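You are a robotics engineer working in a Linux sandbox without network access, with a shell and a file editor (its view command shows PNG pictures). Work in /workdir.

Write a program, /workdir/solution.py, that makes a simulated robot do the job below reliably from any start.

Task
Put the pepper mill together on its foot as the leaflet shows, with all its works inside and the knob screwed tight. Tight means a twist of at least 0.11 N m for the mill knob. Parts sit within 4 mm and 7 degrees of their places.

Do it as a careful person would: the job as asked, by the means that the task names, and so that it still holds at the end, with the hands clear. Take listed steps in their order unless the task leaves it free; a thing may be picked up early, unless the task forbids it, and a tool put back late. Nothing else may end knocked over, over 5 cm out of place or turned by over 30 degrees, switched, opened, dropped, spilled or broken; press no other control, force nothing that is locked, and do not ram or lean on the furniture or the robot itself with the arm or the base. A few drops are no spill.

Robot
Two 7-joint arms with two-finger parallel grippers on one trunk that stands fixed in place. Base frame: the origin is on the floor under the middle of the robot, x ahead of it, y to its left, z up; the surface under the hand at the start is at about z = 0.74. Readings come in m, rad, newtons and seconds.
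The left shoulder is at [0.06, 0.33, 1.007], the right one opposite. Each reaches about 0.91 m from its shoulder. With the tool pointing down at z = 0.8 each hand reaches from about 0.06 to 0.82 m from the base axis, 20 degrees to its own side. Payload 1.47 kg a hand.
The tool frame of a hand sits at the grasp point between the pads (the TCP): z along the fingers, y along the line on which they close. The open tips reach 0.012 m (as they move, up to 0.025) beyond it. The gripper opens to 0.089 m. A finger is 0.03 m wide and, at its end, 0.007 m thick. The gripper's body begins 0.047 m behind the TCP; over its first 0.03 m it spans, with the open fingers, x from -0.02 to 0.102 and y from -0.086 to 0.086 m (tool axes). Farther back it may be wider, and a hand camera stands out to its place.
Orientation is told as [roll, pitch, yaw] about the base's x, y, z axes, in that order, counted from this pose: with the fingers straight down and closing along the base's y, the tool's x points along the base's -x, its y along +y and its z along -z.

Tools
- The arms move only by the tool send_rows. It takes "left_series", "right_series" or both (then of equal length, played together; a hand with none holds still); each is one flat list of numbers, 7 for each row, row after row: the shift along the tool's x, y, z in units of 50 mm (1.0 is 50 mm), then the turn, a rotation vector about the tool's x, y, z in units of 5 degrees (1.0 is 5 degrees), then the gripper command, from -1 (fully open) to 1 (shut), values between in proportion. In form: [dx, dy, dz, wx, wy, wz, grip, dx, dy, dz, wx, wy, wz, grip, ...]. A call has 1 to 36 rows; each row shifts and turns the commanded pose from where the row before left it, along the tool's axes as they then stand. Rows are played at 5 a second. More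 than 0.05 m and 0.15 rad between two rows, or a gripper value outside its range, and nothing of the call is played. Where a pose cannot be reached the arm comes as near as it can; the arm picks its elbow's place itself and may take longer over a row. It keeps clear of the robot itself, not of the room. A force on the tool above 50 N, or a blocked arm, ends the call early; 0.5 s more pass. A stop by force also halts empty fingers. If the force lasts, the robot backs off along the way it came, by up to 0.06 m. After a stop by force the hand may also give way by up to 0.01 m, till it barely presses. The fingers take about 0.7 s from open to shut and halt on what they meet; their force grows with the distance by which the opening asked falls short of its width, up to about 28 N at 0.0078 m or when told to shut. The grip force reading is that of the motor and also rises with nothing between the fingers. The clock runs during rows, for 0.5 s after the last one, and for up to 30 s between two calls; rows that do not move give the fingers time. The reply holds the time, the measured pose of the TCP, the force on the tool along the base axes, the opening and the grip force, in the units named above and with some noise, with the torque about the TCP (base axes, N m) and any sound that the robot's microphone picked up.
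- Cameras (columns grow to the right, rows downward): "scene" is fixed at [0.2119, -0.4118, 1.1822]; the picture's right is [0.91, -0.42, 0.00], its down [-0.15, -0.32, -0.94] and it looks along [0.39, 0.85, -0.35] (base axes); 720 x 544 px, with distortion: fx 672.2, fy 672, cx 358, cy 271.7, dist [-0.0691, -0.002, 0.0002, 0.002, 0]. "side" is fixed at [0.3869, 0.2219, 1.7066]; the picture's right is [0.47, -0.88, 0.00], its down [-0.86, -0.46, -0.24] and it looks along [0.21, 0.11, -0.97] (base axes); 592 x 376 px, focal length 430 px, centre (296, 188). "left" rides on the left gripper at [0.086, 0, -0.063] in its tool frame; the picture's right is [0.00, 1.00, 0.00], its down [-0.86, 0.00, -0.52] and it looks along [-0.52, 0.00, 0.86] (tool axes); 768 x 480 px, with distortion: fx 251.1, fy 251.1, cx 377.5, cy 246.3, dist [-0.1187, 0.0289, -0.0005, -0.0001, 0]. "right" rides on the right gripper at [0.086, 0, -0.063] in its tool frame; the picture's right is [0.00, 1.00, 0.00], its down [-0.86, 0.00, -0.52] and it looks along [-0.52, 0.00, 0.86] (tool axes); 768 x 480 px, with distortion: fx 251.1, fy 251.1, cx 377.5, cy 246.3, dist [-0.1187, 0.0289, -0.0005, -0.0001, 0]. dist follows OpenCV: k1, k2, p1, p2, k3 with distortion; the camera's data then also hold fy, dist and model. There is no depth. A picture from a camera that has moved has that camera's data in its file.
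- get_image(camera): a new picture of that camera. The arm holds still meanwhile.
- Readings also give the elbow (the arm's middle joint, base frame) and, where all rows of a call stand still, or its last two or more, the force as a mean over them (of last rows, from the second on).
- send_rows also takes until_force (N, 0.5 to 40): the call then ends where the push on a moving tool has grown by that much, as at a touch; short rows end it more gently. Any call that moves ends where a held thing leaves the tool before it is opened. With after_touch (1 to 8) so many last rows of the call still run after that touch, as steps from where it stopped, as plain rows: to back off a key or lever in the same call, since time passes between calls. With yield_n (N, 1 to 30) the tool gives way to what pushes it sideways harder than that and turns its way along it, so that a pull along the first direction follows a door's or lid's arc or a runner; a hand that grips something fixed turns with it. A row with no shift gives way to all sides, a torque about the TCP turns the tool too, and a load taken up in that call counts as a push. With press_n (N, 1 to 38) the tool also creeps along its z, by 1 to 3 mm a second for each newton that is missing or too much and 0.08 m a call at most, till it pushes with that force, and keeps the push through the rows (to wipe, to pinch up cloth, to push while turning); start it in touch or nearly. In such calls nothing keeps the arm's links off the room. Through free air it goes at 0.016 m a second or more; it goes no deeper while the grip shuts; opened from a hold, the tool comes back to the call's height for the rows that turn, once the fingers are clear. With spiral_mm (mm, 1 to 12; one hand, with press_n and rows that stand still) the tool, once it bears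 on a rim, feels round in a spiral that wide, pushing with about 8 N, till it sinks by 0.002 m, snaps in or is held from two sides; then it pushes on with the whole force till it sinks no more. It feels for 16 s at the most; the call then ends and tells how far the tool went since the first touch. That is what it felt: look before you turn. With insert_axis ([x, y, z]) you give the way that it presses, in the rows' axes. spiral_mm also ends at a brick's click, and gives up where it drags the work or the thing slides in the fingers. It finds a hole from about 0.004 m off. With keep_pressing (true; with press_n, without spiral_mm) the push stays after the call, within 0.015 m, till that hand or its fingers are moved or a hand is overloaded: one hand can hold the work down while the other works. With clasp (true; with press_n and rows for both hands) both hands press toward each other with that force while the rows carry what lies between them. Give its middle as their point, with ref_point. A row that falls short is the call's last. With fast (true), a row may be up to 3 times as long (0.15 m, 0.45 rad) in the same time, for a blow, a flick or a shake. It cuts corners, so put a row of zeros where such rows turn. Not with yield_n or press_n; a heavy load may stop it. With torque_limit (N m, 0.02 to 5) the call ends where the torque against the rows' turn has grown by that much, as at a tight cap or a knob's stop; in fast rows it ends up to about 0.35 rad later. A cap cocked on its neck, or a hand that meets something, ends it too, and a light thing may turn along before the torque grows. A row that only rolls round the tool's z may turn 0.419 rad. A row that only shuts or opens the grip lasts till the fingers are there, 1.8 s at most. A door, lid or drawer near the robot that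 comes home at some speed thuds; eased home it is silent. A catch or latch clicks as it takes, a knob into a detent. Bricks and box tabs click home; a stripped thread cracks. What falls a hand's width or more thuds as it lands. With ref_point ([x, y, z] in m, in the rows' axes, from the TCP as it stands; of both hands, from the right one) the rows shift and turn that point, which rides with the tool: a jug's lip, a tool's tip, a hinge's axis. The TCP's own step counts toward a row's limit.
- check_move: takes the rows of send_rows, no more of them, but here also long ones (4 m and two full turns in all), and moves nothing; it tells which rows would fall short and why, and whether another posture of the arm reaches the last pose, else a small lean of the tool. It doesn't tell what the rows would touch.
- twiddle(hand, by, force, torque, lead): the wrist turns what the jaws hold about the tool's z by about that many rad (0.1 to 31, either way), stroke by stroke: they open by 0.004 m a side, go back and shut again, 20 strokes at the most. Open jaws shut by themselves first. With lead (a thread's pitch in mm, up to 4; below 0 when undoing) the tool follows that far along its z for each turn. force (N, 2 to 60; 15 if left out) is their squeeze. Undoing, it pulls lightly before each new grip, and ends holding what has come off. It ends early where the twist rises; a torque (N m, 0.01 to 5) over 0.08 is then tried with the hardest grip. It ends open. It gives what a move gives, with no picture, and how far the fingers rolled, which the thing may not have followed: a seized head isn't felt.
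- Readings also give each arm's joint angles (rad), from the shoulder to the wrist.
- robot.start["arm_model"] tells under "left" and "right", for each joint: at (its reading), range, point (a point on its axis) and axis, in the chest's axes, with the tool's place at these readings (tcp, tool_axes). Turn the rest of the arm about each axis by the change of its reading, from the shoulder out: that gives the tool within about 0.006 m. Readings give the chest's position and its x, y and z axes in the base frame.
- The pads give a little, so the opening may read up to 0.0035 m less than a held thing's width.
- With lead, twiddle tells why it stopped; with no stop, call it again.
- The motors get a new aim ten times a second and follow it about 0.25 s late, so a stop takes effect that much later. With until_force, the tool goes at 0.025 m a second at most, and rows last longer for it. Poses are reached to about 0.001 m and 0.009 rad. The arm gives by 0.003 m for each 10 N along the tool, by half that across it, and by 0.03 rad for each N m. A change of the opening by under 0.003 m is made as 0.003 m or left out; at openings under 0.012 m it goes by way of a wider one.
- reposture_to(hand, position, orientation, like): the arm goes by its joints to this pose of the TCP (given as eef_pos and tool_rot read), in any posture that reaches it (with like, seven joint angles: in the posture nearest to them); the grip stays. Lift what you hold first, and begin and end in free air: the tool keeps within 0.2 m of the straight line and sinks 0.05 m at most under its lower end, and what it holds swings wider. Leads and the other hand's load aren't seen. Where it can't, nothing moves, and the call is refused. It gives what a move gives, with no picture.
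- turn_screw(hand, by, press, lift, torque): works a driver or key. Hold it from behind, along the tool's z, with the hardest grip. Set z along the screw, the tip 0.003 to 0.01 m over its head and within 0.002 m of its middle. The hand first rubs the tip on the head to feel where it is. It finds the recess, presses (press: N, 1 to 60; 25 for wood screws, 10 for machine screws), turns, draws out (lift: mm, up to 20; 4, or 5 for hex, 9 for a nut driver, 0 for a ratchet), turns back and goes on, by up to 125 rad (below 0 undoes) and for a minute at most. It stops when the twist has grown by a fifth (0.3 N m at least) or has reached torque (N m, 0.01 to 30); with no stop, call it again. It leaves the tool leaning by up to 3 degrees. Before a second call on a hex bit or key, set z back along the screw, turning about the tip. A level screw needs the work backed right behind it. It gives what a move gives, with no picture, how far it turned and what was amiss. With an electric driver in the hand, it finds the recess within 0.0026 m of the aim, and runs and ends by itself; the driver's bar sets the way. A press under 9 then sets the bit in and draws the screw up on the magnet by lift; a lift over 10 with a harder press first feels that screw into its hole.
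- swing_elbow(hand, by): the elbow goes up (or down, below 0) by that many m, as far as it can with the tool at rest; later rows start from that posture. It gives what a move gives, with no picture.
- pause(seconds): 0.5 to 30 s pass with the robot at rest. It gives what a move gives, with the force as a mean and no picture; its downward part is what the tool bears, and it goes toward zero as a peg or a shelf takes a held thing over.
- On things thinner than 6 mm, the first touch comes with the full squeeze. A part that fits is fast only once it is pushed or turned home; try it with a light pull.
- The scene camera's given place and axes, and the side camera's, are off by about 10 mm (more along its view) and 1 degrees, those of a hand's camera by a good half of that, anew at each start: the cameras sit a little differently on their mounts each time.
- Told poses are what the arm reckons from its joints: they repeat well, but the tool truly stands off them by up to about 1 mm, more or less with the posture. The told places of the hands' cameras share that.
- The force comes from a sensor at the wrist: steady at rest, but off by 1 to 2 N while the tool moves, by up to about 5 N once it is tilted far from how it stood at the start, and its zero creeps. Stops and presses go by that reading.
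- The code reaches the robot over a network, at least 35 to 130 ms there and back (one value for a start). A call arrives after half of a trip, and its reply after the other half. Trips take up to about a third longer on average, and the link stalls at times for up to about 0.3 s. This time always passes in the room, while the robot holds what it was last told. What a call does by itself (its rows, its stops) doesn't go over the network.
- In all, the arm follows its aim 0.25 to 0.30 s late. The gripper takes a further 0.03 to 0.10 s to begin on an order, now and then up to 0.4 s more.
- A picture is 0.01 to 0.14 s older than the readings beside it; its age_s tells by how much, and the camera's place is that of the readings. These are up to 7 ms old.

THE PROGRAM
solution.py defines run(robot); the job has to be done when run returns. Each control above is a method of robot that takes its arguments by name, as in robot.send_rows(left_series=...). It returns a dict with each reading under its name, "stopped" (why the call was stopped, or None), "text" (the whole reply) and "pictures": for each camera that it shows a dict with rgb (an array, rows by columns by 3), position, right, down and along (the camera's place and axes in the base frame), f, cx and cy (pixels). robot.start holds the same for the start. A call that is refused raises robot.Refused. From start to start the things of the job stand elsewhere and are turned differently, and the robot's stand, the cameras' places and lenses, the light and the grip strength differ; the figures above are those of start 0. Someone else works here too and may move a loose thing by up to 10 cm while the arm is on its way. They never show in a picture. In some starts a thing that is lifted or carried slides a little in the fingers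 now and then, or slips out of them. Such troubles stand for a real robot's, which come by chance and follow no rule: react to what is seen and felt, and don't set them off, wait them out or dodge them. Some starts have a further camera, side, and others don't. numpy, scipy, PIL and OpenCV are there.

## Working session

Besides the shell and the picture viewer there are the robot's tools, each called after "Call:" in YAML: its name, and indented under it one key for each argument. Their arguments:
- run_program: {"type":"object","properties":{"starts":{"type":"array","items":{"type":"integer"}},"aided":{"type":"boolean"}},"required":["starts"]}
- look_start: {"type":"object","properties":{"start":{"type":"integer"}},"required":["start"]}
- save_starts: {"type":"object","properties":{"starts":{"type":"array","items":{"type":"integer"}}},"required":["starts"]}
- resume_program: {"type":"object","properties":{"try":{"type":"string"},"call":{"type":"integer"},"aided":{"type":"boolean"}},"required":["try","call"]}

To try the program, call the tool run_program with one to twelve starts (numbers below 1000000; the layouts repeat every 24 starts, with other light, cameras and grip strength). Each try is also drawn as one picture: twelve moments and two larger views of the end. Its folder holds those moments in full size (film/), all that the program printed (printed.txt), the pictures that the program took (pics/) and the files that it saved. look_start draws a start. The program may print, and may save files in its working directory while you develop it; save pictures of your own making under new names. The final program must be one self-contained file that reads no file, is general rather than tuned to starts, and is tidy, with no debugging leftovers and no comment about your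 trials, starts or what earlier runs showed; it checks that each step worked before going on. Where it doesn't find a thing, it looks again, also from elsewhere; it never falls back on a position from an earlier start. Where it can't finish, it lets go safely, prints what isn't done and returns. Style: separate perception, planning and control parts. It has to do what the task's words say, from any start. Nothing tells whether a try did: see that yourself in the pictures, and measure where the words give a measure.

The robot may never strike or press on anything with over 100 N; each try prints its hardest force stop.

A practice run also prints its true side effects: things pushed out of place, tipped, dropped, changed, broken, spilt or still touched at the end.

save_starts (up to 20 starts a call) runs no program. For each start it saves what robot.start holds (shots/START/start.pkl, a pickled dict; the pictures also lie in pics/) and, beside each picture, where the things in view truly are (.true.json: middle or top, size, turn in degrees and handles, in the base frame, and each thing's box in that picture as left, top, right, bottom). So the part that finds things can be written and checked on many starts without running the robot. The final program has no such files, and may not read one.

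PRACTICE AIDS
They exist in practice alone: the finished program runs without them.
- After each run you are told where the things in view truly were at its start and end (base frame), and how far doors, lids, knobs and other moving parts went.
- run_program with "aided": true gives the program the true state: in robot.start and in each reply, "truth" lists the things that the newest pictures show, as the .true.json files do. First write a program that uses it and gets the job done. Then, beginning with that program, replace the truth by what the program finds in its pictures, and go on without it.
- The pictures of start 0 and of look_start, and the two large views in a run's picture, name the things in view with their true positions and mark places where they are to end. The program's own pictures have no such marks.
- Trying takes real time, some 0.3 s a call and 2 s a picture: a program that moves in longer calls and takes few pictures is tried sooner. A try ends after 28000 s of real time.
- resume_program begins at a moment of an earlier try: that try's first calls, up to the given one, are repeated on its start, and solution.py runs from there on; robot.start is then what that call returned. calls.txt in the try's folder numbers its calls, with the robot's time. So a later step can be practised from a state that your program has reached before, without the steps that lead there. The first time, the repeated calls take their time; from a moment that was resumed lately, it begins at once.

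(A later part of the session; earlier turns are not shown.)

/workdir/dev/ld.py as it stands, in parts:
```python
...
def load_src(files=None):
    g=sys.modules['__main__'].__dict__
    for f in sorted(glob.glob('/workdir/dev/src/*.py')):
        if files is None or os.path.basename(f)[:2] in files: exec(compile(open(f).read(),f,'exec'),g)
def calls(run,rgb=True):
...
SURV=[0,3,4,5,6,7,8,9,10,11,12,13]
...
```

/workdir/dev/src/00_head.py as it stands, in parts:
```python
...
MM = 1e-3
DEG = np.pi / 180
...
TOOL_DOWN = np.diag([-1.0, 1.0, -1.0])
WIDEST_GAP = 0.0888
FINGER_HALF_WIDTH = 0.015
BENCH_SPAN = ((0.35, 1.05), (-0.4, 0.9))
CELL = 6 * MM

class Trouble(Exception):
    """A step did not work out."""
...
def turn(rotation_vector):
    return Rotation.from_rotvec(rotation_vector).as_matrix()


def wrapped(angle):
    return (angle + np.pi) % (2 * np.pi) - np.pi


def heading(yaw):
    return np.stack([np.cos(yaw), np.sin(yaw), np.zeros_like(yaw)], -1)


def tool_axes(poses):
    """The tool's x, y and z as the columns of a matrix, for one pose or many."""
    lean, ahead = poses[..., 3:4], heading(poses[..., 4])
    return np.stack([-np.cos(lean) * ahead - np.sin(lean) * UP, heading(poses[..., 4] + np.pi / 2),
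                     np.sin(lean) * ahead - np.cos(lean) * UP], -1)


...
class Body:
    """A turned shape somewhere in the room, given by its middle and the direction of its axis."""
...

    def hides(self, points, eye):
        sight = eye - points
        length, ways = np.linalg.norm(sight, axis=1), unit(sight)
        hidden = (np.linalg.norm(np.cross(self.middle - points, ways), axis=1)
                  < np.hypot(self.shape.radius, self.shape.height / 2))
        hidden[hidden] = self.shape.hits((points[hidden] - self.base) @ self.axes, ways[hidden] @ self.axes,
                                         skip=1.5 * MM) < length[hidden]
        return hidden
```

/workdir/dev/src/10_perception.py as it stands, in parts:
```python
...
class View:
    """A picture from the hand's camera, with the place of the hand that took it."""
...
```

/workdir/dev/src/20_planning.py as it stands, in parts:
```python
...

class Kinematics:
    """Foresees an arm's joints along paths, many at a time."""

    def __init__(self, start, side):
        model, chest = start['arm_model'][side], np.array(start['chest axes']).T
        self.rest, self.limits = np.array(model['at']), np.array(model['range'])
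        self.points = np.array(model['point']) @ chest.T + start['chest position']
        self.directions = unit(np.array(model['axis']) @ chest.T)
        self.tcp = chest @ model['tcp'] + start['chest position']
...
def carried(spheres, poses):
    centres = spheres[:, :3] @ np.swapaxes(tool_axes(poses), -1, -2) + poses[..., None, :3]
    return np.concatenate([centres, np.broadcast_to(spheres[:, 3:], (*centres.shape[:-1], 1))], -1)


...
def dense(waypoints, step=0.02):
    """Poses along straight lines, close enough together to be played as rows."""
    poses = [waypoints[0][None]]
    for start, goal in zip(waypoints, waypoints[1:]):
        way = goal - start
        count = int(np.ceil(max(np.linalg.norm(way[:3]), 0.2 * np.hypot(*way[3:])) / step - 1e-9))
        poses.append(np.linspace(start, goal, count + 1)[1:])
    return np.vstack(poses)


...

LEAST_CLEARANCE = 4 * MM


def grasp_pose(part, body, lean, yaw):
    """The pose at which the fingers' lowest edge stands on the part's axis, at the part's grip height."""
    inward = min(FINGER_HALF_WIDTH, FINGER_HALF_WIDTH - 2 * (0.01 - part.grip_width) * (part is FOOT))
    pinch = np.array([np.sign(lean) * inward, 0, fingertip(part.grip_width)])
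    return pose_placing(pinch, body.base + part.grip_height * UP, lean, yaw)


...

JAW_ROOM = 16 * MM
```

View /workdir/start0/pics/000_scene.png

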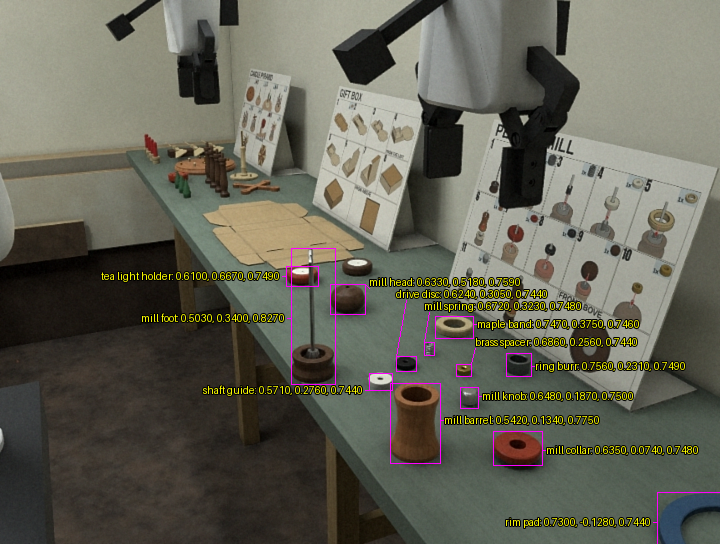

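```bash
cd /workdir; for r in 007 008 009 010; do echo == $r; ls runs/${r}_start1 | tr '\n' ' '; cut -c1-620 runs/${r}_start1/out.txt | tail -8; done
```

```text
== 007
calls.txt film film.png out.txt printed.txt solution.py ['stopped', 'text', 't', 'left_eef_pos', 'left_tool_rot', 'left_contact_force', 'left_wrist_torque', 'left_finger_gap', 'left_gripper_force', 'left_joint angles', 'left_elbow', 'right_eef_pos', 'right_tool_rot', 'right_contact_force', 'right_wrist_torque', 'right_finger_gap', 'right_gripper_force', 'right_joint angles', 'right_elbow', "left joints allow a turn about the tool's z of", 'chest position', 'chest axes', 'truth', 'pictures', 'arm_model']
== 008
calls.txt film film.png log.pkl out.txt pics printed.txt solution.py t: 251.6 | left_eef_pos: [0.5316, 0.2297, 0.9439] | left_tool_rot: [-0.005, 0.0, 2.358] | left_contact_force: [-0.5, 0.7, 0.0] | left_mean force: [-0.53, 0.63, 0.05] | left_wrist_torque: [-0.08, -0.07, 0.02] | left_finger_gap: 0.0329 | left_gripper_force: 0.1 | left_joint angles: [0.332, 0.063, -0.122, 2.035, 0.003, 1.04, -0.576] | fingers rolled: 6.283 | strokes: 3
{'name': 'mill knob', 'centre': [0.531, 0.23, 0.923], 'size': [0.022, 0.022, 0.02], 'yaw': -117.0, 'tilt': 0, 'foot_top_z': [0.913, 0.932]} {'name': 'mill foot', 'centre': [0.531, 0.23, 0.827], 'size': [0.058, 0.058, 0.175], 'yaw': 25.0, 'tilt': 0, 'foot_top_z': [0.74, 0.915]}
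t: 278.6 | left_eef_pos: [0.5317, 0.229, 0.9425] | left_tool_rot: [-0.002, 0.002, 2.356] | left_contact_force: [-0.5, 0.6, 0.0] | left_mean force: [-0.51, 0.65, -0.05] | left_wrist_torque: [-0.08, -0.08, 0.01] | left_finger_gap: 0.0329 | left_gripper_force: 0.1 | left_joint angles: [0.229, 0.065, -0.017, 2.039, 0.0, 1.035, -0.574] | fingers rolled: 6.283 | strokes: 4
{'name': 'mill knob', 'centre': [0.531, 0.229, 0.922], 'size': [0.022, 0.022, 0.02], 'yaw': -117.0, 'tilt': 0, 'foot_top_z': [0.912, 0.931]} {'name': 'mill foot', 'centre': [0.531, 0.229, 0.827], 'size': [0.058, 0.058, 0.175], 'yaw': -27.0, 'tilt': 0, 'foot_top_z': [0.74, 0.915]}
t: 306.7 | left_eef_pos: [0.5313, 0.2293, 0.9423] | left_tool_rot: [0.0, 0.009, 2.363] | left_contact_force: [-0.5, 0.5, -0.2] | left_mean force: [-0.69, 0.46, -0.13] | left_wrist_torque: [-0.07, -0.08, 0.01] | left_finger_gap: 0.0329 | left_gripper_force: 0.2 | left_joint angles: [0.169, 0.061, 0.04, 2.044, 0.002, 1.03, -0.571] | fingers rolled: 6.283 | strokes: 4
{'name': 'mill knob', 'centre': [0.527, 0.231, 0.921], 'size': [0.022, 0.022, 0.02], 'yaw': -116.0, 'tilt': 0, 'foot_top_z': [0.911, 0.931]} {'name': 'mill foot', 'centre': [0.527, 0.231, 0.827], 'size': [0.058, 0.058, 0.175], 'yaw': -65.0, 'tilt': 0, 'foot_top_z': [0.74, 0.915]}
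t: 334.7 | left_eef_pos: [0.531, 0.2288, 0.9416] | left_tool_rot: [-0.006, 0.01, 2.361] | left_contact_force: [-0.8, 0.6, 0.0] | left_mean force: [-1.01, 0.53, -0.01] | left_wrist_torque: [-0.07, -0.13, 0.01] | left_finger_gap: 0.0329 | left_gripper_force: 0.1 | left_joint angles: [0.138, 0.058, 0.075, 2.053, -0.003, 1.019, -0.565] | fingers rolled: 6.283 | strokes: 4
{'name': 'mill knob', 'centre': [0.526, 0.233, 0.92], 'size': [0.022, 0.022, 0.02], 'yaw': -116.0, 'tilt': 0, 'foot_top_z': [0.91, 0.93]} {'name': 'mill foot', 'centre': [0.526, 0.233, 0.827], 'size': [0.058, 0.058, 0.175], 'yaw': -152.0, 'tilt': 0, 'foot_top_z': [0.74, 0.915]}
== 009
calls.txt film film.png log.pkl out.txt pics printed.txt solution.py 0.2 t: 255.8 | left_eef_pos: [0.5327, 0.2321, 0.9391] | left_tool_rot: [0.003, 0.0, -0.787] | left_mean force: [-0.29, 0.55, -0.12] | left_wrist_torque: [-0.09, -0.04, 0.03] | left_finger_gap: 0.0 | fingers rolled: 0.0 | strokes: 0 | stopped: the jaws are shut, and hold nothing the jaws are shut, and hold nothing
([0.712, 0.589, 0.75], -117.0, 0) ([0.532, 0.232, 0.828], 71.0, 0)
0.3 t: 258.0 | left_eef_pos: [0.5327, 0.2321, 0.9391] | left_tool_rot: [0.003, 0.0, -0.787] | left_mean force: [-0.27, 0.56, -0.06] | left_wrist_torque: [-0.09, -0.04, 0.02] | left_finger_gap: 0.0 | fingers rolled: 0.0 | strokes: 0 | stopped: the jaws are shut, and hold nothing the jaws are shut, and hold nothing
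([0.712, 0.589, 0.75], -117.0, 0) ([0.532, 0.232, 0.828], 71.0, 0)
0.45 t: 260.2 | left_eef_pos: [0.5327, 0.2321, 0.9391] | left_tool_rot: [0.003, 0.0, -0.787] | left_mean force: [-0.25, 0.58, 0.0] | left_wrist_torque: [-0.09, -0.03, 0.02] | left_finger_gap: 0.0 | fingers rolled: 0.0 | strokes: 0 | stopped: the jaws are shut, and hold nothing the jaws are shut, and hold nothing
([0.712, 0.589, 0.75], -117.0, 0) ([0.532, 0.232, 0.828], 71.0, 0)
0.6 t: 262.4 | left_eef_pos: [0.5327, 0.2321, 0.9391] | left_tool_rot: [0.003, 0.0, -0.787] | left_mean force: [-0.28, 0.53, -0.03] | left_wrist_torque: [-0.08, -0.05, 0.03] | left_finger_gap: 0.0 | fingers rolled: 0.0 | strokes: 0 | stopped: the jaws are shut, and hold nothing the jaws are shut, and hold nothing
([0.712, 0.589, 0.75], -117.0, 0) ([0.532, 0.232, 0.827], 71.0, 0)
== 010
calls.txt film film.png out.txt pics printed.txt solution.py 0.2 t: 414.1 | left_eef_pos: [0.532, 0.2298, 0.9401] | left_tool_rot: [0.014, -0.012, 0.464] | left_mean force: [-0.71, 0.37, 0.07] | left_wrist_torque: [-0.04, -0.11, 0.01] | left_finger_gap: 0.0333 | fingers rolled: 3.002 | strokes: 2 None
([0.532, 0.231, 0.918], -103.0, 0) ([0.532, 0.231, 0.827], 71.0, 0)
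0.3 t: 439.2 | left_eef_pos: [0.5321, 0.2301, 0.9397] | left_tool_rot: [0.009, -0.014, 0.602] | left_mean force: [-0.75, 0.59, 0.36] | left_wrist_torque: [-0.08, -0.13, 0.01] | left_finger_gap: 0.034 | fingers rolled: 3.002 | strokes: 3 None
([0.532, 0.231, 0.918], -105.0, 0) ([0.532, 0.231, 0.827], 71.0, 0)
0.45 t: 469.8 | left_eef_pos: [0.533, 0.2302, 0.9394] | left_tool_rot: [-0.005, -0.014, 1.087] | left_mean force: [-0.92, 0.37, 0.47] | left_wrist_torque: [-0.04, -0.12, 0.01] | left_finger_gap: 0.0333 | fingers rolled: 2.443 | strokes: 4 | stopped: it turns too hard, or the strokes slip, at about 0.21 N m it turns too hard, or the strokes slip, at about 0.21 N m
([0.532, 0.231, 0.918], -106.0, 0) ([0.532, 0.231, 0.827], 71.0, 0)
0.6 t: 491.9 | left_eef_pos: [0.5329, 0.2301, 0.9393] | left_tool_rot: [-0.01, -0.014, 1.222] | left_mean force: [-1.06, 0.2, 0.61] | left_wrist_torque: [-0.04, -0.15, 0.01] | left_finger_gap: 0.034 | fingers rolled: 3.002 | strokes: 3 None
([0.532, 0.231, 0.918], -107.0, 0) ([0.532, 0.231, 0.828], 71.0, 0)
```

```bash
cd /workdir; tail -n +62 runs/009_start1/solution.py | cut -c1-220; cut -c1-700 runs/009_start1/out.txt | head -12; tail -n +62 runs/010_start1/solution.py | cut -c1-220; cut -c1-600 runs/010_start1/out.txt | head -12
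```

```text
        s.q0=np.array(m['at']); s.lim=np.array(m['range'])
        s.pt=np.array(m['point'])@C.T+o; s.ax=np.array(m['axis'])@C.T; s.ax/=np.linalg.norm(s.ax,axis=1)[:,None]
        s.tcp=C@m['tcp']+o; s.Rt=Rot.from_matrix(C@np.array(m['tool_axes']).T).as_matrix()
        s.K=[skew(a) for a in s.ax]; s.K2=[k@k for k in s.K]
    def fk(s,q):
        R=np.eye(3); t=np.zeros(3); P=np.empty((7,3)); A=np.empty((7,3))
        for i in range(7):
            P[i]=R@s.pt[i]+t; A[i]=R@s.ax[i]
            d=q[i]-s.q0[i]; R=R@(np.eye(3)+np.sin(d)*s.K[i]+(1-np.cos(d))*s.K2[i]); t=P[i]-R@s.pt[i]
        return R@s.tcp+t,R@s.Rt,P,A
    def ik(s,q,p,Rg,w=np.ones(7),n=30):
        q=np.array(q,float)
        for _ in range(n):
            x,R,P,A=s.fk(q)
            e=np.r_[p-x,Rot.from_matrix(Rg@R.T).as_rotvec()*0.3]
            if e@e<1e-9: break
            J=np.vstack([np.cross(A,x-P).T,A.T*0.3])
            q=np.clip(q+w*(J.T@np.linalg.solve((J*w)@J.T+1e-4*np.eye(6),e)),s.lim[:,0],s.lim[:,1])
        return q,np.linalg.norm(e)
    def line(s,q,p,Rg,n=20,**k):
        x,R,_,_=s.fk(q); rv=Rot.from_matrix(R.T@Rg).as_rotvec()
        for f in np.arange(1,n+1)/n:
            q,e=s.ik(q,x+(p-x)*f,R@Rot.from_rotvec(rv*f).as_matrix(),**k)
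        return q,e
def run(robot):
    L=Arm(robot,'left'); Rr=Arm(robot,'right'); L.grip=1
    f=np.array([0.5328,0.2303,0.74])
    L.go(L.pose()[0]+[0,0,0.02]); Rr.last=L.last
    K=Kin(robot.start,'right'); rng=np.random.default_rng(0)
    R=Rot.from_euler('yz',[-80,50],degrees=True).as_matrix()@np.diag([-1,-1,1.])@R0
    p=f+[0,0,0.026]-R[:,2]*0.010
    pre=p-R[:,2]*0.08+[0,0,0.05]
    sols=[]
    for i in range(60):
        q,e=K.ik(rng.uniform(K.lim[:,0],K.lim[:,1])*0.7,pre,R,n=60)
        if e<1e-4:
            x,_,P,A=K.fk(q); sols.append((P[5][2],P[3][2],q))
    q0=np.array(robot.start['right_joint angles'])
    sols=[s for s in sols if s[0]>0.9 and s[1]>1.05]; sols.sort(key=lambda s:np.abs(s[2]-q0).sum())
    for s in sols[:3]: pr(np.round(s[0],3),np.round(s[1],3),np.round(s[2],2))
    t0=L.last['t']
    Rr.last=robot.reposture_to(hand='right',position=list(pre),orientation=eul(R),like=list(sols[0][2])); pr(t0,brief(Rr.last,'right'),Rr.last['right_joint angles'])
    Rr.go(p-R[:,2]*0.06,R,step=0.02,until_force=5)
    Rr.go(p,R,step=0.01,until_force=5); Rr.setgrip(1,3); pr(brief(Rr.last,'right'),tr(robot,'mill foot'))
    snap(robot,Rr,'hold')
    L.last=Rr.last
    c=np.array(tr(robot,'mill foot')[0]); R=rpy(0,0,rad(-45)); hc=0.006
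    at=lambda z: np.array([c[0],c[1],z+hc+tip(0.022)])
    L.go(at(0.92),R,step=0.01); r=L.go(at(0.90),R,step=0.002,until_force=3); pr(brief(r))
    pr('MARK',r['t'])
    for by,tq in ((31,0.15),(31,0.15),(3,0.2),(3,0.3),(3,0.45),(3,0.6)):
        L.last=robot.twiddle(hand='left',by=by,lead=1.0,force=15,torque=tq); pr(tq,brief(L.last),L.last['stopped'])
        pr(tr(robot,'mill knob'),tr(robot,'mill foot'))
0.926 1.13 [ 2.95 -1.05 -2.11  2.13  3.01  0.9   2.33]
230.4 t: 237.9 | right_eef_pos: [0.4763, 0.1631, 0.832] | right_tool_rot: [0.0, 1.394, -2.269] | right_wrist_torque: [0.09, -0.02, 0.14] | right_finger_gap: 0.0888 [2.899, -1.138, -2.049, 2.126, 3.007, 0.887, 2.225]
t: 245.4 | right_eef_pos: [0.5244, 0.2233, 0.7681] | right_tool_rot: [-0.006, 1.396, -2.279] | right_mean force: [-2.22, -0.89, 0.22] | right_wrist_torque: [0.11, -0.08, 0.0] | right_finger_gap: 0.057 ([0.532, 0.232, 0.828], 71.0, 0)
t: 249.3 | left_eef_pos: [0.5326, 0.2321, 0.9391] | left_tool_rot: [0.003, 0.0, -0.787] | left_wrist_torque: [-0.09, -0.04, 0.03] | left_finger_gap: 0.0 | stopped in row 8 (left hand): the force on the tool changed by as much as was asked; the commanded pose now lies on the row's line, as far along as the tool got
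MARK 249.3
0.15 t: 251.4 | left_eef_pos: [0.5327, 0.2321, 0.9391] | left_tool_rot: [0.003, 0.0, -0.787] | left_mean force: [-0.31, 0.59, 0.06] | left_wrist_torque: [-0.08, -0.05, 0.03] | left_finger_gap: 0.0 | fingers rolled: 0.0 | strokes: 0 | stopped: the jaws are shut, and hold nothing the jaws are shut, and hold nothing
([0.712, 0.589, 0.75], -117.0, 0) ([0.532, 0.232, 0.828], 71.0, 0)
0.15 t: 253.6 | left_eef_pos: [0.5327, 0.2321, 0.9391] | left_tool_rot: [0.003, 0.0, -0.787] | left_mean force: [-0.29, 0.55, -0.13] | left_wrist_torque: [-0.07, -0.04, 0.02] | left_finger_gap: 0.0 | fingers rolled: 0.0 | strokes: 0 | stopped: the jaws are shut, and hold nothing the jaws are shut, and hold nothing
([0.712, 0.589, 0.75], -117.0, 0) ([0.532, 0.232, 0.828], 71.0, 0)
0.2 t: 255.8 | left_eef_pos: [0.5327, 0.2321, 0.9391] | left_tool_rot: [0.003, 0.0, -0.787] | left_mean force: [-0.29, 0.55, -0.12] | left_wrist_torque: [-0.09, -0.04, 0.03] | left_finger_gap: 0.0 | fingers rolled: 0.0 | strokes: 0 | stopped: the jaws are shut, and hold nothing the jaws are shut, and hold nothing
([0.712, 0.589, 0.75], -117.0, 0) ([0.532, 0.232, 0.828], 71.0, 0)
0.3 t: 258.0 | left_eef_pos: [0.5327, 0.2321, 0.9391] | left_tool_rot: [0.003, 0.0, -0.787] | left_mean force: [-0.27, 0.56, -0.06] | left_wrist_torque: [-0.09, -0.04, 0.02] | left_finger_gap: 0.0 | fingers rolled: 0.0 | strokes: 0 | stopped: the jaws are shut, and hold nothing the jaws are shut, and hold nothing
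        s.q0=np.array(m['at']); s.lim=np.array(m['range'])
        s.pt=np.array(m['point'])@C.T+o; s.ax=np.array(m['axis'])@C.T; s.ax/=np.linalg.norm(s.ax,axis=1)[:,None]
        s.tcp=C@m['tcp']+o; s.Rt=Rot.from_matrix(C@np.array(m['tool_axes']).T).as_matrix()
        s.K=[skew(a) for a in s.ax]; s.K2=[k@k for k in s.K]
    def fk(s,q):
        R=np.eye(3); t=np.zeros(3); P=np.empty((7,3)); A=np.empty((7,3))
        for i in range(7):
            P[i]=R@s.pt[i]+t; A[i]=R@s.ax[i]
            d=q[i]-s.q0[i]; R=R@(np.eye(3)+np.sin(d)*s.K[i]+(1-np.cos(d))*s.K2[i]); t=P[i]-R@s.pt[i]
        return R@s.tcp+t,R@s.Rt,P,A
    def ik(s,q,p,Rg,w=np.ones(7),n=30):
        q=np.array(q,float)
        for _ in range(n):
            x,R,P,A=s.fk(q)
            e=np.r_[p-x,Rot.from_matrix(Rg@R.T).as_rotvec()*0.3]
            if e@e<1e-9: break
            J=np.vstack([np.cross(A,x-P).T,A.T*0.3])
            q=np.clip(q+w*(J.T@np.linalg.solve((J*w)@J.T+1e-4*np.eye(6),e)),s.lim[:,0],s.lim[:,1])
        return q,np.linalg.norm(e)
    def line(s,q,p,Rg,n=20,**k):
        x,R,_,_=s.fk(q); rv=Rot.from_matrix(R.T@Rg).as_rotvec()
        for f in np.arange(1,n+1)/n:
            q,e=s.ik(q,x+(p-x)*f,R@Rot.from_rotvec(rv*f).as_matrix(),**k)
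        return q,e
def run(robot):
    L=Arm(robot,'left'); L.grip=gcmd(0.04)
    R=rpy(0,0,rad(-45)); hc=0.006
    at=lambda c,z: np.array([c[0],c[1],z+hc+tip(0.022)])
    L.go(L.pose()[0]+[0,0,0.04])
    k=[0.712,0.589]
    L.go(at([0.66,0.5],0.93),R); L.go(at(k,0.80),R); L.go(at(k,0.77),R); L.go(at(k,0.74),R,step=0.008); L.setgrip(1,3); pr(brief(L.last))
    L.go(at(k,0.80),R); L.go(at([0.66,0.5],0.94),R)
    c=np.array(tr(robot,'mill foot')[0])
    L.go(at(c,0.94),R); L.go(at(c,0.92),R,step=0.01); L.go(at(c,0.92),R); r=L.go(at(c,0.90),R,step=0.002,until_force=3); pr(brief(r))
    pr('MARK',r['t'])
    for by,tq in ((31,0.15),(31,0.15),(3,0.2),(3,0.3),(3,0.45),(3,0.6)):
        L.last=robot.twiddle(hand='left',by=by,lead=1.0,force=15,torque=tq); pr(tq,brief(L.last),L.last['stopped'])
        pr(tr(robot,'mill knob'),tr(robot,'mill foot'))
t: 257.4 | left_eef_pos: [0.7124, 0.589, 0.7716] | left_tool_rot: [-0.002, 0.002, -0.789] | left_mean force: [-0.54, 0.84, 0.48] | left_wrist_torque: [-0.07, -0.08, 0.02] | left_finger_gap: 0.0218
t: 265.9 | left_eef_pos: [0.5324, 0.231, 0.9454] | left_tool_rot: [-0.003, 0.0, -0.78] | left_wrist_torque: [-0.11, -0.12, 0.02] | left_finger_gap: 0.0218 | stopped in row 5 (left hand): the force on the tool changed by as much as was asked; the commanded pose now lies on the row's line, as far along as the tool got
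MARK 265.9
0.15 t: 329.0 | left_eef_pos: [0.5319, 0.2302, 0.9422] | left_tool_rot: [0.003, -0.01, 0.26] | left_mean force: [-0.86, 0.64, 0.03] | left_wrist_torque: [-0.09, -0.15, 0.0] | left_finger_gap: 0.0329 | fingers rolled: 20.944 | strokes: 7 None
([0.532, 0.231, 0.92], 123.0, 0) ([0.532, 0.231, 0.827], 71.0, 0)
0.15 t: 403.6 | left_eef_pos: [0.5324, 0.2304, 0.94] | left_tool_rot: [-0.012, 0.009, -2.819] | left_mean force: [-0.52, 0.32, 0.03] | left_wrist_torque: [-0.03, -0.08, 0.01] | left_finger_gap: 0.0333 | fingers rolled: 16.162 | strokes: 8 | stopped: the twist at the wrist rose to the torque asked for the twist at the wrist rose to the torque asked for
([0.532, 0.231, 0.918], -96.0, 0) ([0.532, 0.231, 0.827], 71.0, 0)
0.2 t: 414.1 | left_eef_pos: [0.532, 0.2298, 0.9401] | left_tool_rot: [0.014, -0.012, 0.464] | left_mean force: [-0.71, 0.37, 0.07] | left_wrist_torque: [-0.04, -0.11, 0.01] | left_finger_gap: 0.0333 | fingers rolled: 3.002 | strokes: 2 None
([0.532, 0.231, 0.918], -103.0, 0) ([0.532, 0.231, 0.827], 71.0, 0)
0.3 t: 439.2 | left_eef_pos: [0.5321, 0.2301, 0.9397] | left_tool_rot: [0.009, -0.014, 0.602] | left_mean force: [-0.75, 0.59, 0.36] | left_wrist_torque: [-0.08, -0.13, 0.01] | left_finger_gap: 0.034 | fingers rolled: 3.002 | strokes: 3 None
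([0.532, 0.231, 0.918], -105.0, 0) ([0.532, 0.231, 0.827], 71.0, 0)
0.45 t: 469.8 | left_eef_pos: [0.533, 0.2302, 0.9394] | left_tool_rot: [-0.005, -0.014, 1.087] | left_mean force: [-0.92, 0.37, 0.47] | left_wrist_torque: [-0.04, -0.12, 0.01] | left_finger_gap: 0.0333 | fingers rolled: 2.443 | strokes: 4 | stopped: it turns too hard, or the strokes slip, at about 0.21 N m it turns too hard, or the strokes slip, at about 0.21 N m
```

```bash
cd /workdir; cat > /tmp/a.py <<'E'
import sys; sys.path.insert(0,'/workdir/dev')
from ld import *
C=calls('013_start0',False)
print(C[0][2]['arm_model']['right']['range'])
print(C[2][2]['text'])
print({k:(v if k!='pictures' else list(v)) for k,v in C[2][2].items() if k!='text'})
print(C[3][2]['pictures']['left'].keys(), C[3][2].keys())
E
python3 /tmp/a.py; cat runs/013_start0/calls.txt | head -8; cat dev/s1.py
```

```text
[[-3.05433, 3.05433], [-2.02458, 2.05949], [-3.05433, 3.05433], [-0.05236, 3.15905], [-3.05433, 3.05433], [-1.65806, 3.10669], [-3.05433, 3.05433]]
t: 6.5
left_eef_pos: [0.6399, 0.4799, 1.0002]
left_tool_rot: [0.003, 0.004, -0.52]
left_contact_force: [0.1, 0.6, 0.1]
left_mean force: [0.32, 0.41, 0.15]
left_wrist_torque: [-0.08, 0.01, -0.01]
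left_finger_gap: 0.0888
left_gripper_force: 0.1
left_joint angles: [-0.826, 0.562, 0.819, 1.351, -0.412, 1.398, 2.606]
left_elbow: [0.215, 0.4409, 1.2361]
right_eef_pos: [0.3298, -0.3501, 1.0493]
right_tool_rot: [-0.002, -0.002, -0.524]
right_contact_force: [-0.2, 0.0, 0.0]
right_mean force: [-0.26, 0.05, 0.09]
right_wrist_torque: [-0.01, -0.04, 0.0]
right_finger_gap: 0.0888
right_gripper_force: 0.0
right_joint angles: [0.042, -0.728, -0.079, 2.417, -0.056, 1.45, -2.628]
right_elbow: [-0.0949, -0.341, 1.2608]
left joints allow a turn about the tool's z of: [5.934, -0.524]
chest position: [-0.0002, 0.0, 1.007]
chest axes: [[1.0, 0.0, 0.0], [0.0, 1.0, 0.0], [0.0, 0.0, 1.0]]
{'stopped': None, 't': 6.5, 'left_eef_pos': [0.6399, 0.4799, 1.0002], 'left_tool_rot': [0.003, 0.004, -0.52], 'left_contact_force': [0.1, 0.6, 0.1], 'left_mean force': [0.32, 0.41, 0.15], 'left_wrist_torque': [-0.08, 0.01, -0.01], 'left_finger_gap': 0.0888, 'left_gripper_force': 0.1, 'left_joint angles': [-0.826, 0.562, 0.819, 1.351, -0.412, 1.398, 2.606], 'left_elbow': [0.215, 0.4409, 1.2361], 'right_eef_pos': [0.3298, -0.3501, 1.0493], 'right_tool_rot': [-0.002, -0.002, -0.524], 'right_contact_force': [-0.2, 0.0, 0.0], 'right_mean force': [-0.26, 0.05, 0.09], 'right_wrist_torque': [-0.01, -0.04, 0.0], 'right_finger_gap': 0.0888, 'right_gripper_force': 0.0, 'right_joint angles': [0.042, -0.728, -0.079, 2.417, -0.056, 1.45, -2.628], 'right_elbow': [-0.0949, -0.341, 1.2608], "left joints allow a turn about the tool's z of": [5.934, -0.524], 'chest position': [-0.0002, 0.0, 1.007], 'chest axes': [[1.0, 0.0, 0.0], [0.0, 1.0, 0.0], [0.0, 0.0, 1.0]], 'pictures': []}
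dict_keys(['position', 'right', 'down', 'along', 'f', 'cx', 'cy', 'fy', 'dist', 'model', 'age_s']) dict_keys(['stopped', 'text', 'taken', 'pictures'])
1 3.6 s send_rows
2 6.5 s send_rows
3 6.6 s get_image
4 9.6 s send_rows
5 9.7 s get_image
6 13.4 s send_rows
7 13.5 s get_image
8 17.3 s send_rows
def start1(runs=('004','005','006','008')):
    mount,pos=pickle.load(open('/workdir/dev/cal1.pkl','rb')); st=Setting(); st.mount=mount; out=[]
    for r in runs:
        for l in pickle.load(open(f'/workdir/runs/{r}_start1/log.pkl','rb')):
            if l['arm']=='left': out.append((l['tag'],View(l['pic'],st,l['pose'][0],l['pose'][1],l['read']['left_finger_gap'])))
    return out,pos
PD={p.name:p for p in PARTS}
def up(n,base): return Body(PD[n].shape,np.array(base)+UP*PD[n].shape.height/2)
```

```bash
cd /workdir; cat > /tmp/a.py <<'E'
import sys; sys.path.insert(0,'/workdir/dev')
from ld import *
load_src(['00'])
def pose(r): return np.array(r['left_eef_pos']), Rotation.from_euler('xyz',r['left_tool_rot']).as_matrix()@TOOL_DOWN
def integ(p,R,rows):
    for w in np.reshape(rows,(-1,7)):
        p=p+R@w[:3]*0.05; R=R@turn(w[3:6]*5*DEG)
    return p,R
A=[];B=[]
for s in SURV:
    C=calls(f'013_start{s}',False); cp=pose(C[0][2]); mp=cp; a=[];b=[]
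    for n,kw,r in C:
        if 'left_series' in kw:
            cp=integ(*cp,kw['left_series']); g=integ(*mp,kw['left_series']); mp=pose(r)
            a.append(np.r_[(mp[0]-cp[0])*1e3,Rotation.from_matrix(cp[1].T@mp[1]).as_rotvec()*1e3]); b.append(np.r_[(mp[0]-g[0])*1e3,Rotation.from_matrix(g[1].T@mp[1]).as_rotvec()*1e3])
    A.append(a);B.append(b)
A=np.array(A);B=np.array(B)
print('persistent rms by call',np.sqrt((A**2).mean(0))); print('restart',np.sqrt((B**2).mean(0)))
E
python3 /tmp/a.py
```

```text
persistent rms by call [[0.31 0.39 0.45 2.02 2.92 2.42]
 [0.32 0.32 0.33 2.6  2.13 1.55]
 [0.49 0.23 0.52 2.53 2.11 2.46]
 [0.55 0.38 0.35 2.32 2.77 2.34]
 [0.35 0.29 0.33 1.31 3.6  2.38]
 [0.33 0.46 0.49 2.4  2.56 2.72]
 [0.52 0.24 0.43 2.67 2.74 2.  ]]
restart [[0.31 0.39 0.45 2.02 2.92 2.42]
 [0.41 0.42 0.54 3.42 3.2  2.33]
 [0.53 0.31 1.13 3.45 3.45 2.23]
 [0.25 0.4  0.5  3.27 3.85 2.53]
 [0.6  0.41 0.47 2.53 4.1  3.52]
 [0.55 0.46 0.5  1.7  3.18 3.17]
 [0.84 0.34 0.52 2.86 3.27 2.62]]
```

```bash
cd /workdir; cat > /tmp/a.py <<'E'
import sys; sys.path.insert(0,'/workdir/dev')
from ld import *
load_src(['00'])
def pose(r): return np.array(r['left_eef_pos']), Rotation.from_euler('xyz',r['left_tool_rot']).as_matrix()@TOOL_DOWN
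E=[]
for s in SURV:
    C=calls(f'013_start{s}',False); e=[]; last=C[0][2]
    for n,kw,r in C:
        if 'left_eef_pos' in r: last=r
        if r.get('pictures'):
            p=r['pictures']['left']; t,R=pose(last)
            A=Rotation.from_matrix(R.T@np.array([p[k] for k in('right','down','along')]).T)
            if not e: A0=A
            e.append(np.r_[(p['position']-t)@R*1e3,(A0.inv()*A).as_rotvec()*1e3])
    e=np.array(e); E.append(e[1:]-e[1:].mean(0))
print(np.vstack(E).std(0), np.abs(np.vstack(E)).max(0)); print(p['position'],p['right'])
E
python3 /tmp/a.py; cat runs/013_start0/printed.txt | head -20
```

```text
[0.69 0.73 0.26 0.92 0.98 0.75] [1.36 1.59 0.81 2.93 2.2  1.92]
[0.62 0.08 1.04] [-1.  0. -0.]
```

```bash
cd /workdir; cat > /tmp/a.py <<'E'
import sys; sys.path.insert(0,'/workdir/dev')
from ld import *
load_src(['00'])
def pose(r): return np.array(r['left_eef_pos']), Rotation.from_euler('xyz',r['left_tool_rot']).as_matrix()@TOOL_DOWN
for s in SURV[:3]:
    C=calls(f'013_start{s}',False); e=[]; last=C[0][2]
    for n,kw,r in C:
        if 'left_eef_pos' in r: last=r
        if r.get('pictures'):
            p=r['pictures']['left']; t,R=pose(last)
            print(s,(p['position']-t)@R*1e3,(p['position']-t-R@[0.086,0,-0.063])*1e3,[float(x) for x in p['position']],[float(x) for x in p['right']])
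E
python3 /tmp/a.py
```

```text
0 [ 85.51  -0.2  -63.36] [ 0.49 -0.2   0.36] [0.327, 0.5047, 1.16] [0.0, 1.0, -0.0009]
0 [ 85.5    0.35 -63.36] [0.61 0.06 0.36] [0.566, 0.5224, 1.0639] [0.4968, 0.8678, 0.0043]
0 [ 86.05   1.13 -63.5 ] [1.13 0.26 0.43] [0.6215, 0.5255, 1.0209] [1.0, -0.0007, 0.0021]
0 [ 85.89   1.08 -63.4 ] [1.05 0.26 0.4 ] [0.6014, 0.1304, 1.0636] [0.9396, 0.3422, 0.0025]
0 [ 87.28   0.43 -63.04] [1.26 0.01 0.47] [0.6779, 0.0709, 1.0887] [0.3437, -0.9391, 0.0001]
0 [ 87.22  -0.08 -63.04] [1.13 0.08 0.46] [0.6889, 0.2799, 1.0901] [0.0017, -1.0, -0.0013]
0 [ 87.22  -0.4  -63.1 ] [ 1.18 -0.01  0.51] [0.667, 0.4806, 1.0896] [-0.3395, -0.9406, 0.001]
0 [ 86.    -0.91 -63.54] [ 0.9  -0.14  0.52] [0.6207, 0.08, 1.0382] [-1.0, 0.0012, -0.002]
3 [ 87.2   -0.37 -63.5 ] [-1.2  -0.37  0.5 ] [0.3174, 0.4964, 1.1145] [0.0034, 1.0, 0.001]
3 [ 86.72  -0.83 -63.35] [-1.04 -0.36  0.36] [0.5647, 0.5231, 1.063] [0.4999, 0.8661, -0.0008]
3 [ 85.72  -0.92 -63.12] [-0.92 -0.2   0.22] [0.6189, 0.524, 1.0218] [1.0, -0.002, 0.0033]
3 [ 86.15  -0.91 -63.6 ] [-0.91 -0.18  0.6 ] [0.5993, 0.1305, 1.0616] [0.9398, 0.3418, 0.0027]
3 [ 85.44   0.2  -63.58] [-0.62 -0.43  0.35] [0.6753, 0.0694, 1.0896] [0.3376, -0.9413, -0.0036]
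3 [ 85.36   0.5  -64.07] [-0.97 -0.5   0.79] [0.6883, 0.2805, 1.0893] [0.0004, -1.0, 0.0031]
3 [ 85.86   0.42 -63.43] [-0.41 -0.3   0.35] [0.6652, 0.4792, 1.0894] [-0.3421, -0.9397, -0.003]
3 [ 86.8    0.74 -63.65] [-0.74 -0.94  0.42] [0.6181, 0.0793, 1.0385] [-1.0, 0.0061, 0.0065]
4 [ 85.53   0.53 -63.33] [0.47 0.53 0.33] [0.2322, 0.4779, 1.1437] [-0.0002, 1.0, 0.0022]
4 [ 85.82   0.61 -63.26] [0.46 0.44 0.26] [0.5665, 0.5235, 1.063] [0.4985, 0.8668, -0.0026]
4 [ 86.41   0.71 -63.67] [0.71 0.66 0.43] [0.6204, 0.5254, 1.0215] [1.0, -0.0015, 0.004]
4 [ 86.3    0.92 -63.6 ] [0.76 0.59 0.6 ] [0.6016, 0.1311, 1.062] [0.9405, 0.3398, -0.0027]
4 [ 87.18   0.02 -62.94] [1.07 0.36 0.35] [0.6762, 0.0702, 1.0904] [0.3435, -0.9392, -0.0013]
4 [ 87.01  -0.17 -63.05] [0.93 0.17 0.39] [0.6898, 0.2809, 1.0879] [0.0006, -1.0, 0.0058]
4 [ 86.82  -0.63 -63.27] [0.86 0.36 0.53] [0.6679, 0.4805, 1.0894] [-0.3433, -0.9392, 0.0013]
4 [ 85.45  -0.6  -63.19] [0.6  0.48 0.33] [0.6202, 0.0804, 1.0384] [-1.0, 0.0, -0.0022]
```

```bash
cd /workdir; cat > /tmp/a.py <<'E'
import sys; sys.path.insert(0,'/workdir/dev')
from ld import *
load_src(['00'])
def pose(r): return np.array(r['left_eef_pos']), Rotation.from_euler('xyz',r['left_tool_rot']).as_matrix()@TOOL_DOWN
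for s in SURV:
    C=calls(f'013_start{s}',False); A=[];b=[]; last=C[0][2]; W=[]
    for n,kw,r in C:
        if 'left_eef_pos' in r: last=r
        if r.get('pictures'):
            p=r['pictures']['left']; t,R=pose(last); A.append(np.c_[R,np.eye(3)]); b.append(p['position']-t)
            W.append((R.T@np.array([p[k] for k in('right','down','along')]).T)[:,2])
    A=np.vstack(A); b=np.hstack(b); x=np.linalg.lstsq(A,b,rcond=None)[0]
    print(s,x*1e3,((A@x-b)*1e3).std().round(2),np.round(np.mean(W,0)*1e3,1))
E
python3 /tmp/a.py
```

```text
0 [ 86.26   0.   -62.97   0.95  -0.     0.46] 0.11 [-517.3    1.   855.8]
3 [ 86.28  -0.04 -63.35  -0.82  -0.47   0.1 ] 0.14 [-517.3   -0.6  855.8]
4 [ 86.17   0.09 -62.78   0.68   0.43   0.61] 0.1 [-517.2   -0.3  855.9]
5 [ 86.22   0.06 -63.33  -0.1    1.08   0.17] 0.16 [-516.9    0.7  856. ]
6 [ 86.3    0.02 -63.12  -0.74  -0.52   0.27] 0.17 [-517.1   -0.   855.9]
7 [ 86.16   0.05 -63.18  -0.86  -0.19   0.2 ] 0.11 [-517.5   -0.5  855.7]
8 [ 86.24   0.05 -63.19  -0.07   1.07   0.25] 0.12 [-517.     0.3  856. ]
9 [ 86.25  -0.01 -63.47   0.23  -1.12   0.11] 0.15 [-516.8    0.1  856.1]
10 [ 86.17  -0.01 -63.3    0.3   -1.18   0.06] 0.21 [-517.2    0.7  855.9]
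11 [ 86.37  -0.03 -63.35   0.    -0.96  -0.06] 0.18 [-517.2   -0.2  855.9]
12 [ 86.23  -0.09 -63.07  -1.25   0.14   0.45] 0.17 [-517.4   -0.1  855.7]
13 [ 86.18   0.01 -63.18   1.2   -0.08   0.39] 0.13 [-516.9    0.5  856. ]
```

```bash
cd /workdir
cat > dev/src/30_control.py <<'E'

# ======================================================================================
# Control
# ======================================================================================

class Arm:
    """One arm with its gripper and its camera.

    Its places are counted as its camera counts them, so that it meets what it has seen. Rows go on
    from the pose last commanded, the aim, which the measured pose follows to within a millimetre.
    """

    def __init__(self, robot, side):
        self.robot, self.side = robot, side
        self.pose, self.offset = np.zeros(5), np.zeros(3)
        self.read(robot.start, trust=1)
        self.command = 1 - 2 * min(self.gap, WIDEST_GAP) / WIDEST_GAP

    def read(self, reply, trust=0.0):
        """Takes in a reply's readings, and draws the aim towards the measured pose by the given share."""
        def reading(name):
            return np.array(reply[f'{self.side}_{name}'], float)

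        self.joints, self.gap = reading('joint angles'), float(reading('finger_gap'))
        self.force = reading('mean force' if f'{self.side}_mean force' in reply else 'contact_force')
        self.torque = reading('wrist_torque')
        self.axes = Rotation.from_euler('xyz', reading('tool_rot')).as_matrix() @ TOOL_DOWN
        yaw = np.arctan2(-self.axes[0, 1], self.axes[1, 1])
        lean = np.arctan2(self.axes[:, 2] @ heading(yaw), -self.axes[2, 2])
        self.pose = np.r_[reading('eef_pos') + self.offset, lean, self.pose[4] + wrapped(yaw - self.pose[4])]
        if trust == 1:
            self.aim, self.aim_axes = self.pose.copy(), self.axes
        else:
            self.aim = self.aim + trust * (self.pose - self.aim)
            self.aim_axes = turn(trust * Rotation.from_matrix(self.axes @ self.aim_axes.T).as_rotvec()) @ self.aim_axes
        return reply['stopped'] if 'stopped' in reply else None

    def play(self, poses, **options):
        """One call with a row for each pose; returns why it stopped early, if it did."""
        poses = np.vstack([self.aim, poses, poses[-1], poses[-1]])
        axes = np.concatenate([self.aim_axes[None], tool_axes(poses[1:])])
        steps = np.einsum('nji,nj->ni', axes[:-1], np.diff(poses[:, :3], axis=0))
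        turns = Rotation.from_matrix(axes[:-1].transpose(0, 2, 1) @ axes[1:]).as_rotvec()
        rows = np.c_[steps / 0.05, turns / (5 * DEG), np.full(len(steps), self.command)]
        reply = self.robot.send_rows(**{f'{self.side}_series': rows.ravel().tolist()}, **options)
        self.pose[4], joints = poses[-1, 4], self.joints
        if not reply['stopped']:
            self.aim, self.aim_axes = poses[-1], axes[-1]
            return self.read(reply, trust=1 if 'press_n' in options else 0.25)
        self.pose[4] = poses[0, 4] + reply[f'{self.side}_joint angles'][6] - joints[6]
        self.read(reply, trust=1)
        if np.ptp(poses[:, [0, 1, 3, 4]], axis=0).max() < 1 * MM:
            self.aim, self.aim_axes = np.r_[poses[-1, :2], self.pose[2], poses[-1, 3:]], axes[-1]
        return reply['stopped']

    def follow(self, poses, **options):
        for first in range(0, len(poses), 34):
            stop = self.play(poses[first:first + 34], **options)
            if stop:
                return stop
        return None

    def travel(self, poses):
        """Follows poses through free air."""
        stop = self.follow(poses)
        if stop or np.linalg.norm(self.pose[:3] - poses[-1][:3]) > 0.01:
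            raise Trouble(f'the {self.side} hand did not get where it should: {stop or "out of reach"}')

    def move(self, *waypoints, step=0.02):
        self.travel(dense([self.aim, *waypoints], step)[1:])

    def feel(self, goal, force, step):
        """Goes straight towards a pose until it meets something; tells whether it did."""
        stop = self.follow(dense([self.aim, goal], step)[1:], until_force=force)
        if stop and 'as much as was asked' not in stop:
            raise Trouble(f'the {self.side} hand was stopped: {stop}')
        return bool(stop)

    def open_to(self, gap):
        self.command = float(np.clip(1 - 2 * gap / WIDEST_GAP, -1, 1))
        self.read(self.robot.send_rows(**{f'{self.side}_series': [0.0] * 6 + [self.command]}))

    def holds(self, width):
        return self.command == 1 and -3.5 * MM < self.gap - width < 2.5 * MM

    def reposture(self, pose, joints):
        orientation = Rotation.from_matrix(tool_axes(pose) @ TOOL_DOWN).as_euler('xyz')
        reply = self.robot.reposture_to(hand=self.side, position=(pose[:3] - self.offset).tolist(),
                                        orientation=orientation.tolist(), like=joints.tolist())
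        self.pose[4] = pose[4]
        if self.read(reply, trust=1):
            raise Trouble(f'the {self.side} arm did not change its posture: {reply["stopped"]}')

    def twiddle(self, angle, torque):
        """Screws on what is between the jaws, stroke by stroke; returns why it stopped early, if it did."""
        reply = self.robot.twiddle(hand=self.side, by=angle, lead=THREAD_PITCH / MM, force=15, torque=torque)
        self.pose[4] += reply[f'{self.side}_joint angles'][6] - self.joints[6]
        stop = self.read(reply, trust=1)
        self.command = 1 - 2 * self.gap / WIDEST_GAP
        return stop

    def look(self, setting):
        picture = self.robot.get_image(camera=self.side)['pictures'][self.side]
        change = np.r_[picture['position'] - self.axes @ CAMERA_PLACE - self.pose[:3], 0, 0]
        self.offset, self.pose, self.aim = self.offset + change[:3], self.pose + change, self.aim + change
        return View(picture, setting, self.pose[:3].copy(), self.axes, self.gap)
E
python3 - <<'E'
import re
p='/workdir/dev/src/00_head.py'; s=open(p).read()
s=s.replace("""FINGER_HALF_WIDTH = 0.015
""","""FINGER_HALF_WIDTH = 0.015
CAMERA_PLACE = np.array([0.0862, 0.0, -0.0632])
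""")
s=s.replace("""    def hides(self, points, eye):""","""    def carried(self, tcp, tool):
        \"\"\"In the room, for a body given in the tool's frame.\"\"\"
        return Body(self.shape, tcp + tool @ self.middle, tool @ self.axis)

    def in_tool(self, tcp, tool):
        return Body(self.shape, (self.middle - tcp) @ tool, self.axis @ tool)

    def hides(self, points, eye):""")
open(p,'w').write(s)
p='/workdir/dev/src/20_planning.py'; s=open(p).read()
fa=re.search(r"FOREARM = .*?\)\)\n\n\n",s,re.S).group(0); s=s.replace(fa,'')
s=s.replace("LEAST_CLEARANCE = 4 * MM\n\n\n","").replace("\n\nJAW_ROOM = 16 * MM\n\n","")
s=s.replace("class Kinematics:","""LEAST_CLEARANCE = 4 * MM
JAW_ROOM = 16 * MM
# Spheres that cover the forearm: how far back from the wrist, how far to the side, and the radius.
"""+fa+"class Kinematics:")
s=s.replace("inward = min(FINGER_HALF_WIDTH, FINGER_HALF_WIDTH - 2 * (0.01 - part.grip_width) * (part is FOOT))","inward = FINGER_HALF_WIDTH / 2 if part is FOOT else FINGER_HALF_WIDTH")
s=s.replace("""        poses.append(np.linspace(start, goal, count + 1)[1:])""","""        poses.append(np.linspace(start, goal, max(count, 1) + 1)[1:])""")
open(p,'w').write(s)
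E
tail -5 dev/src/20_planning.py
```

```text
        level = np.linalg.norm(spheres[None, :, :, :2] - sites[:, None, None, :2], axis=3) - FOOT.shape.radius
        gaps = np.hypot(np.maximum(level, 0), np.maximum(spheres[..., 2] - room.bench - SHAFT_TOP, 0)) - spheres[..., 3]
        cost += 4 / (1 + np.clip(gaps.min(2) / 0.03, 0, 1).sum(1)) ** 2
    order = np.argsort(cost)
    return sites[order[cost[order] < np.inf][:6]]
```

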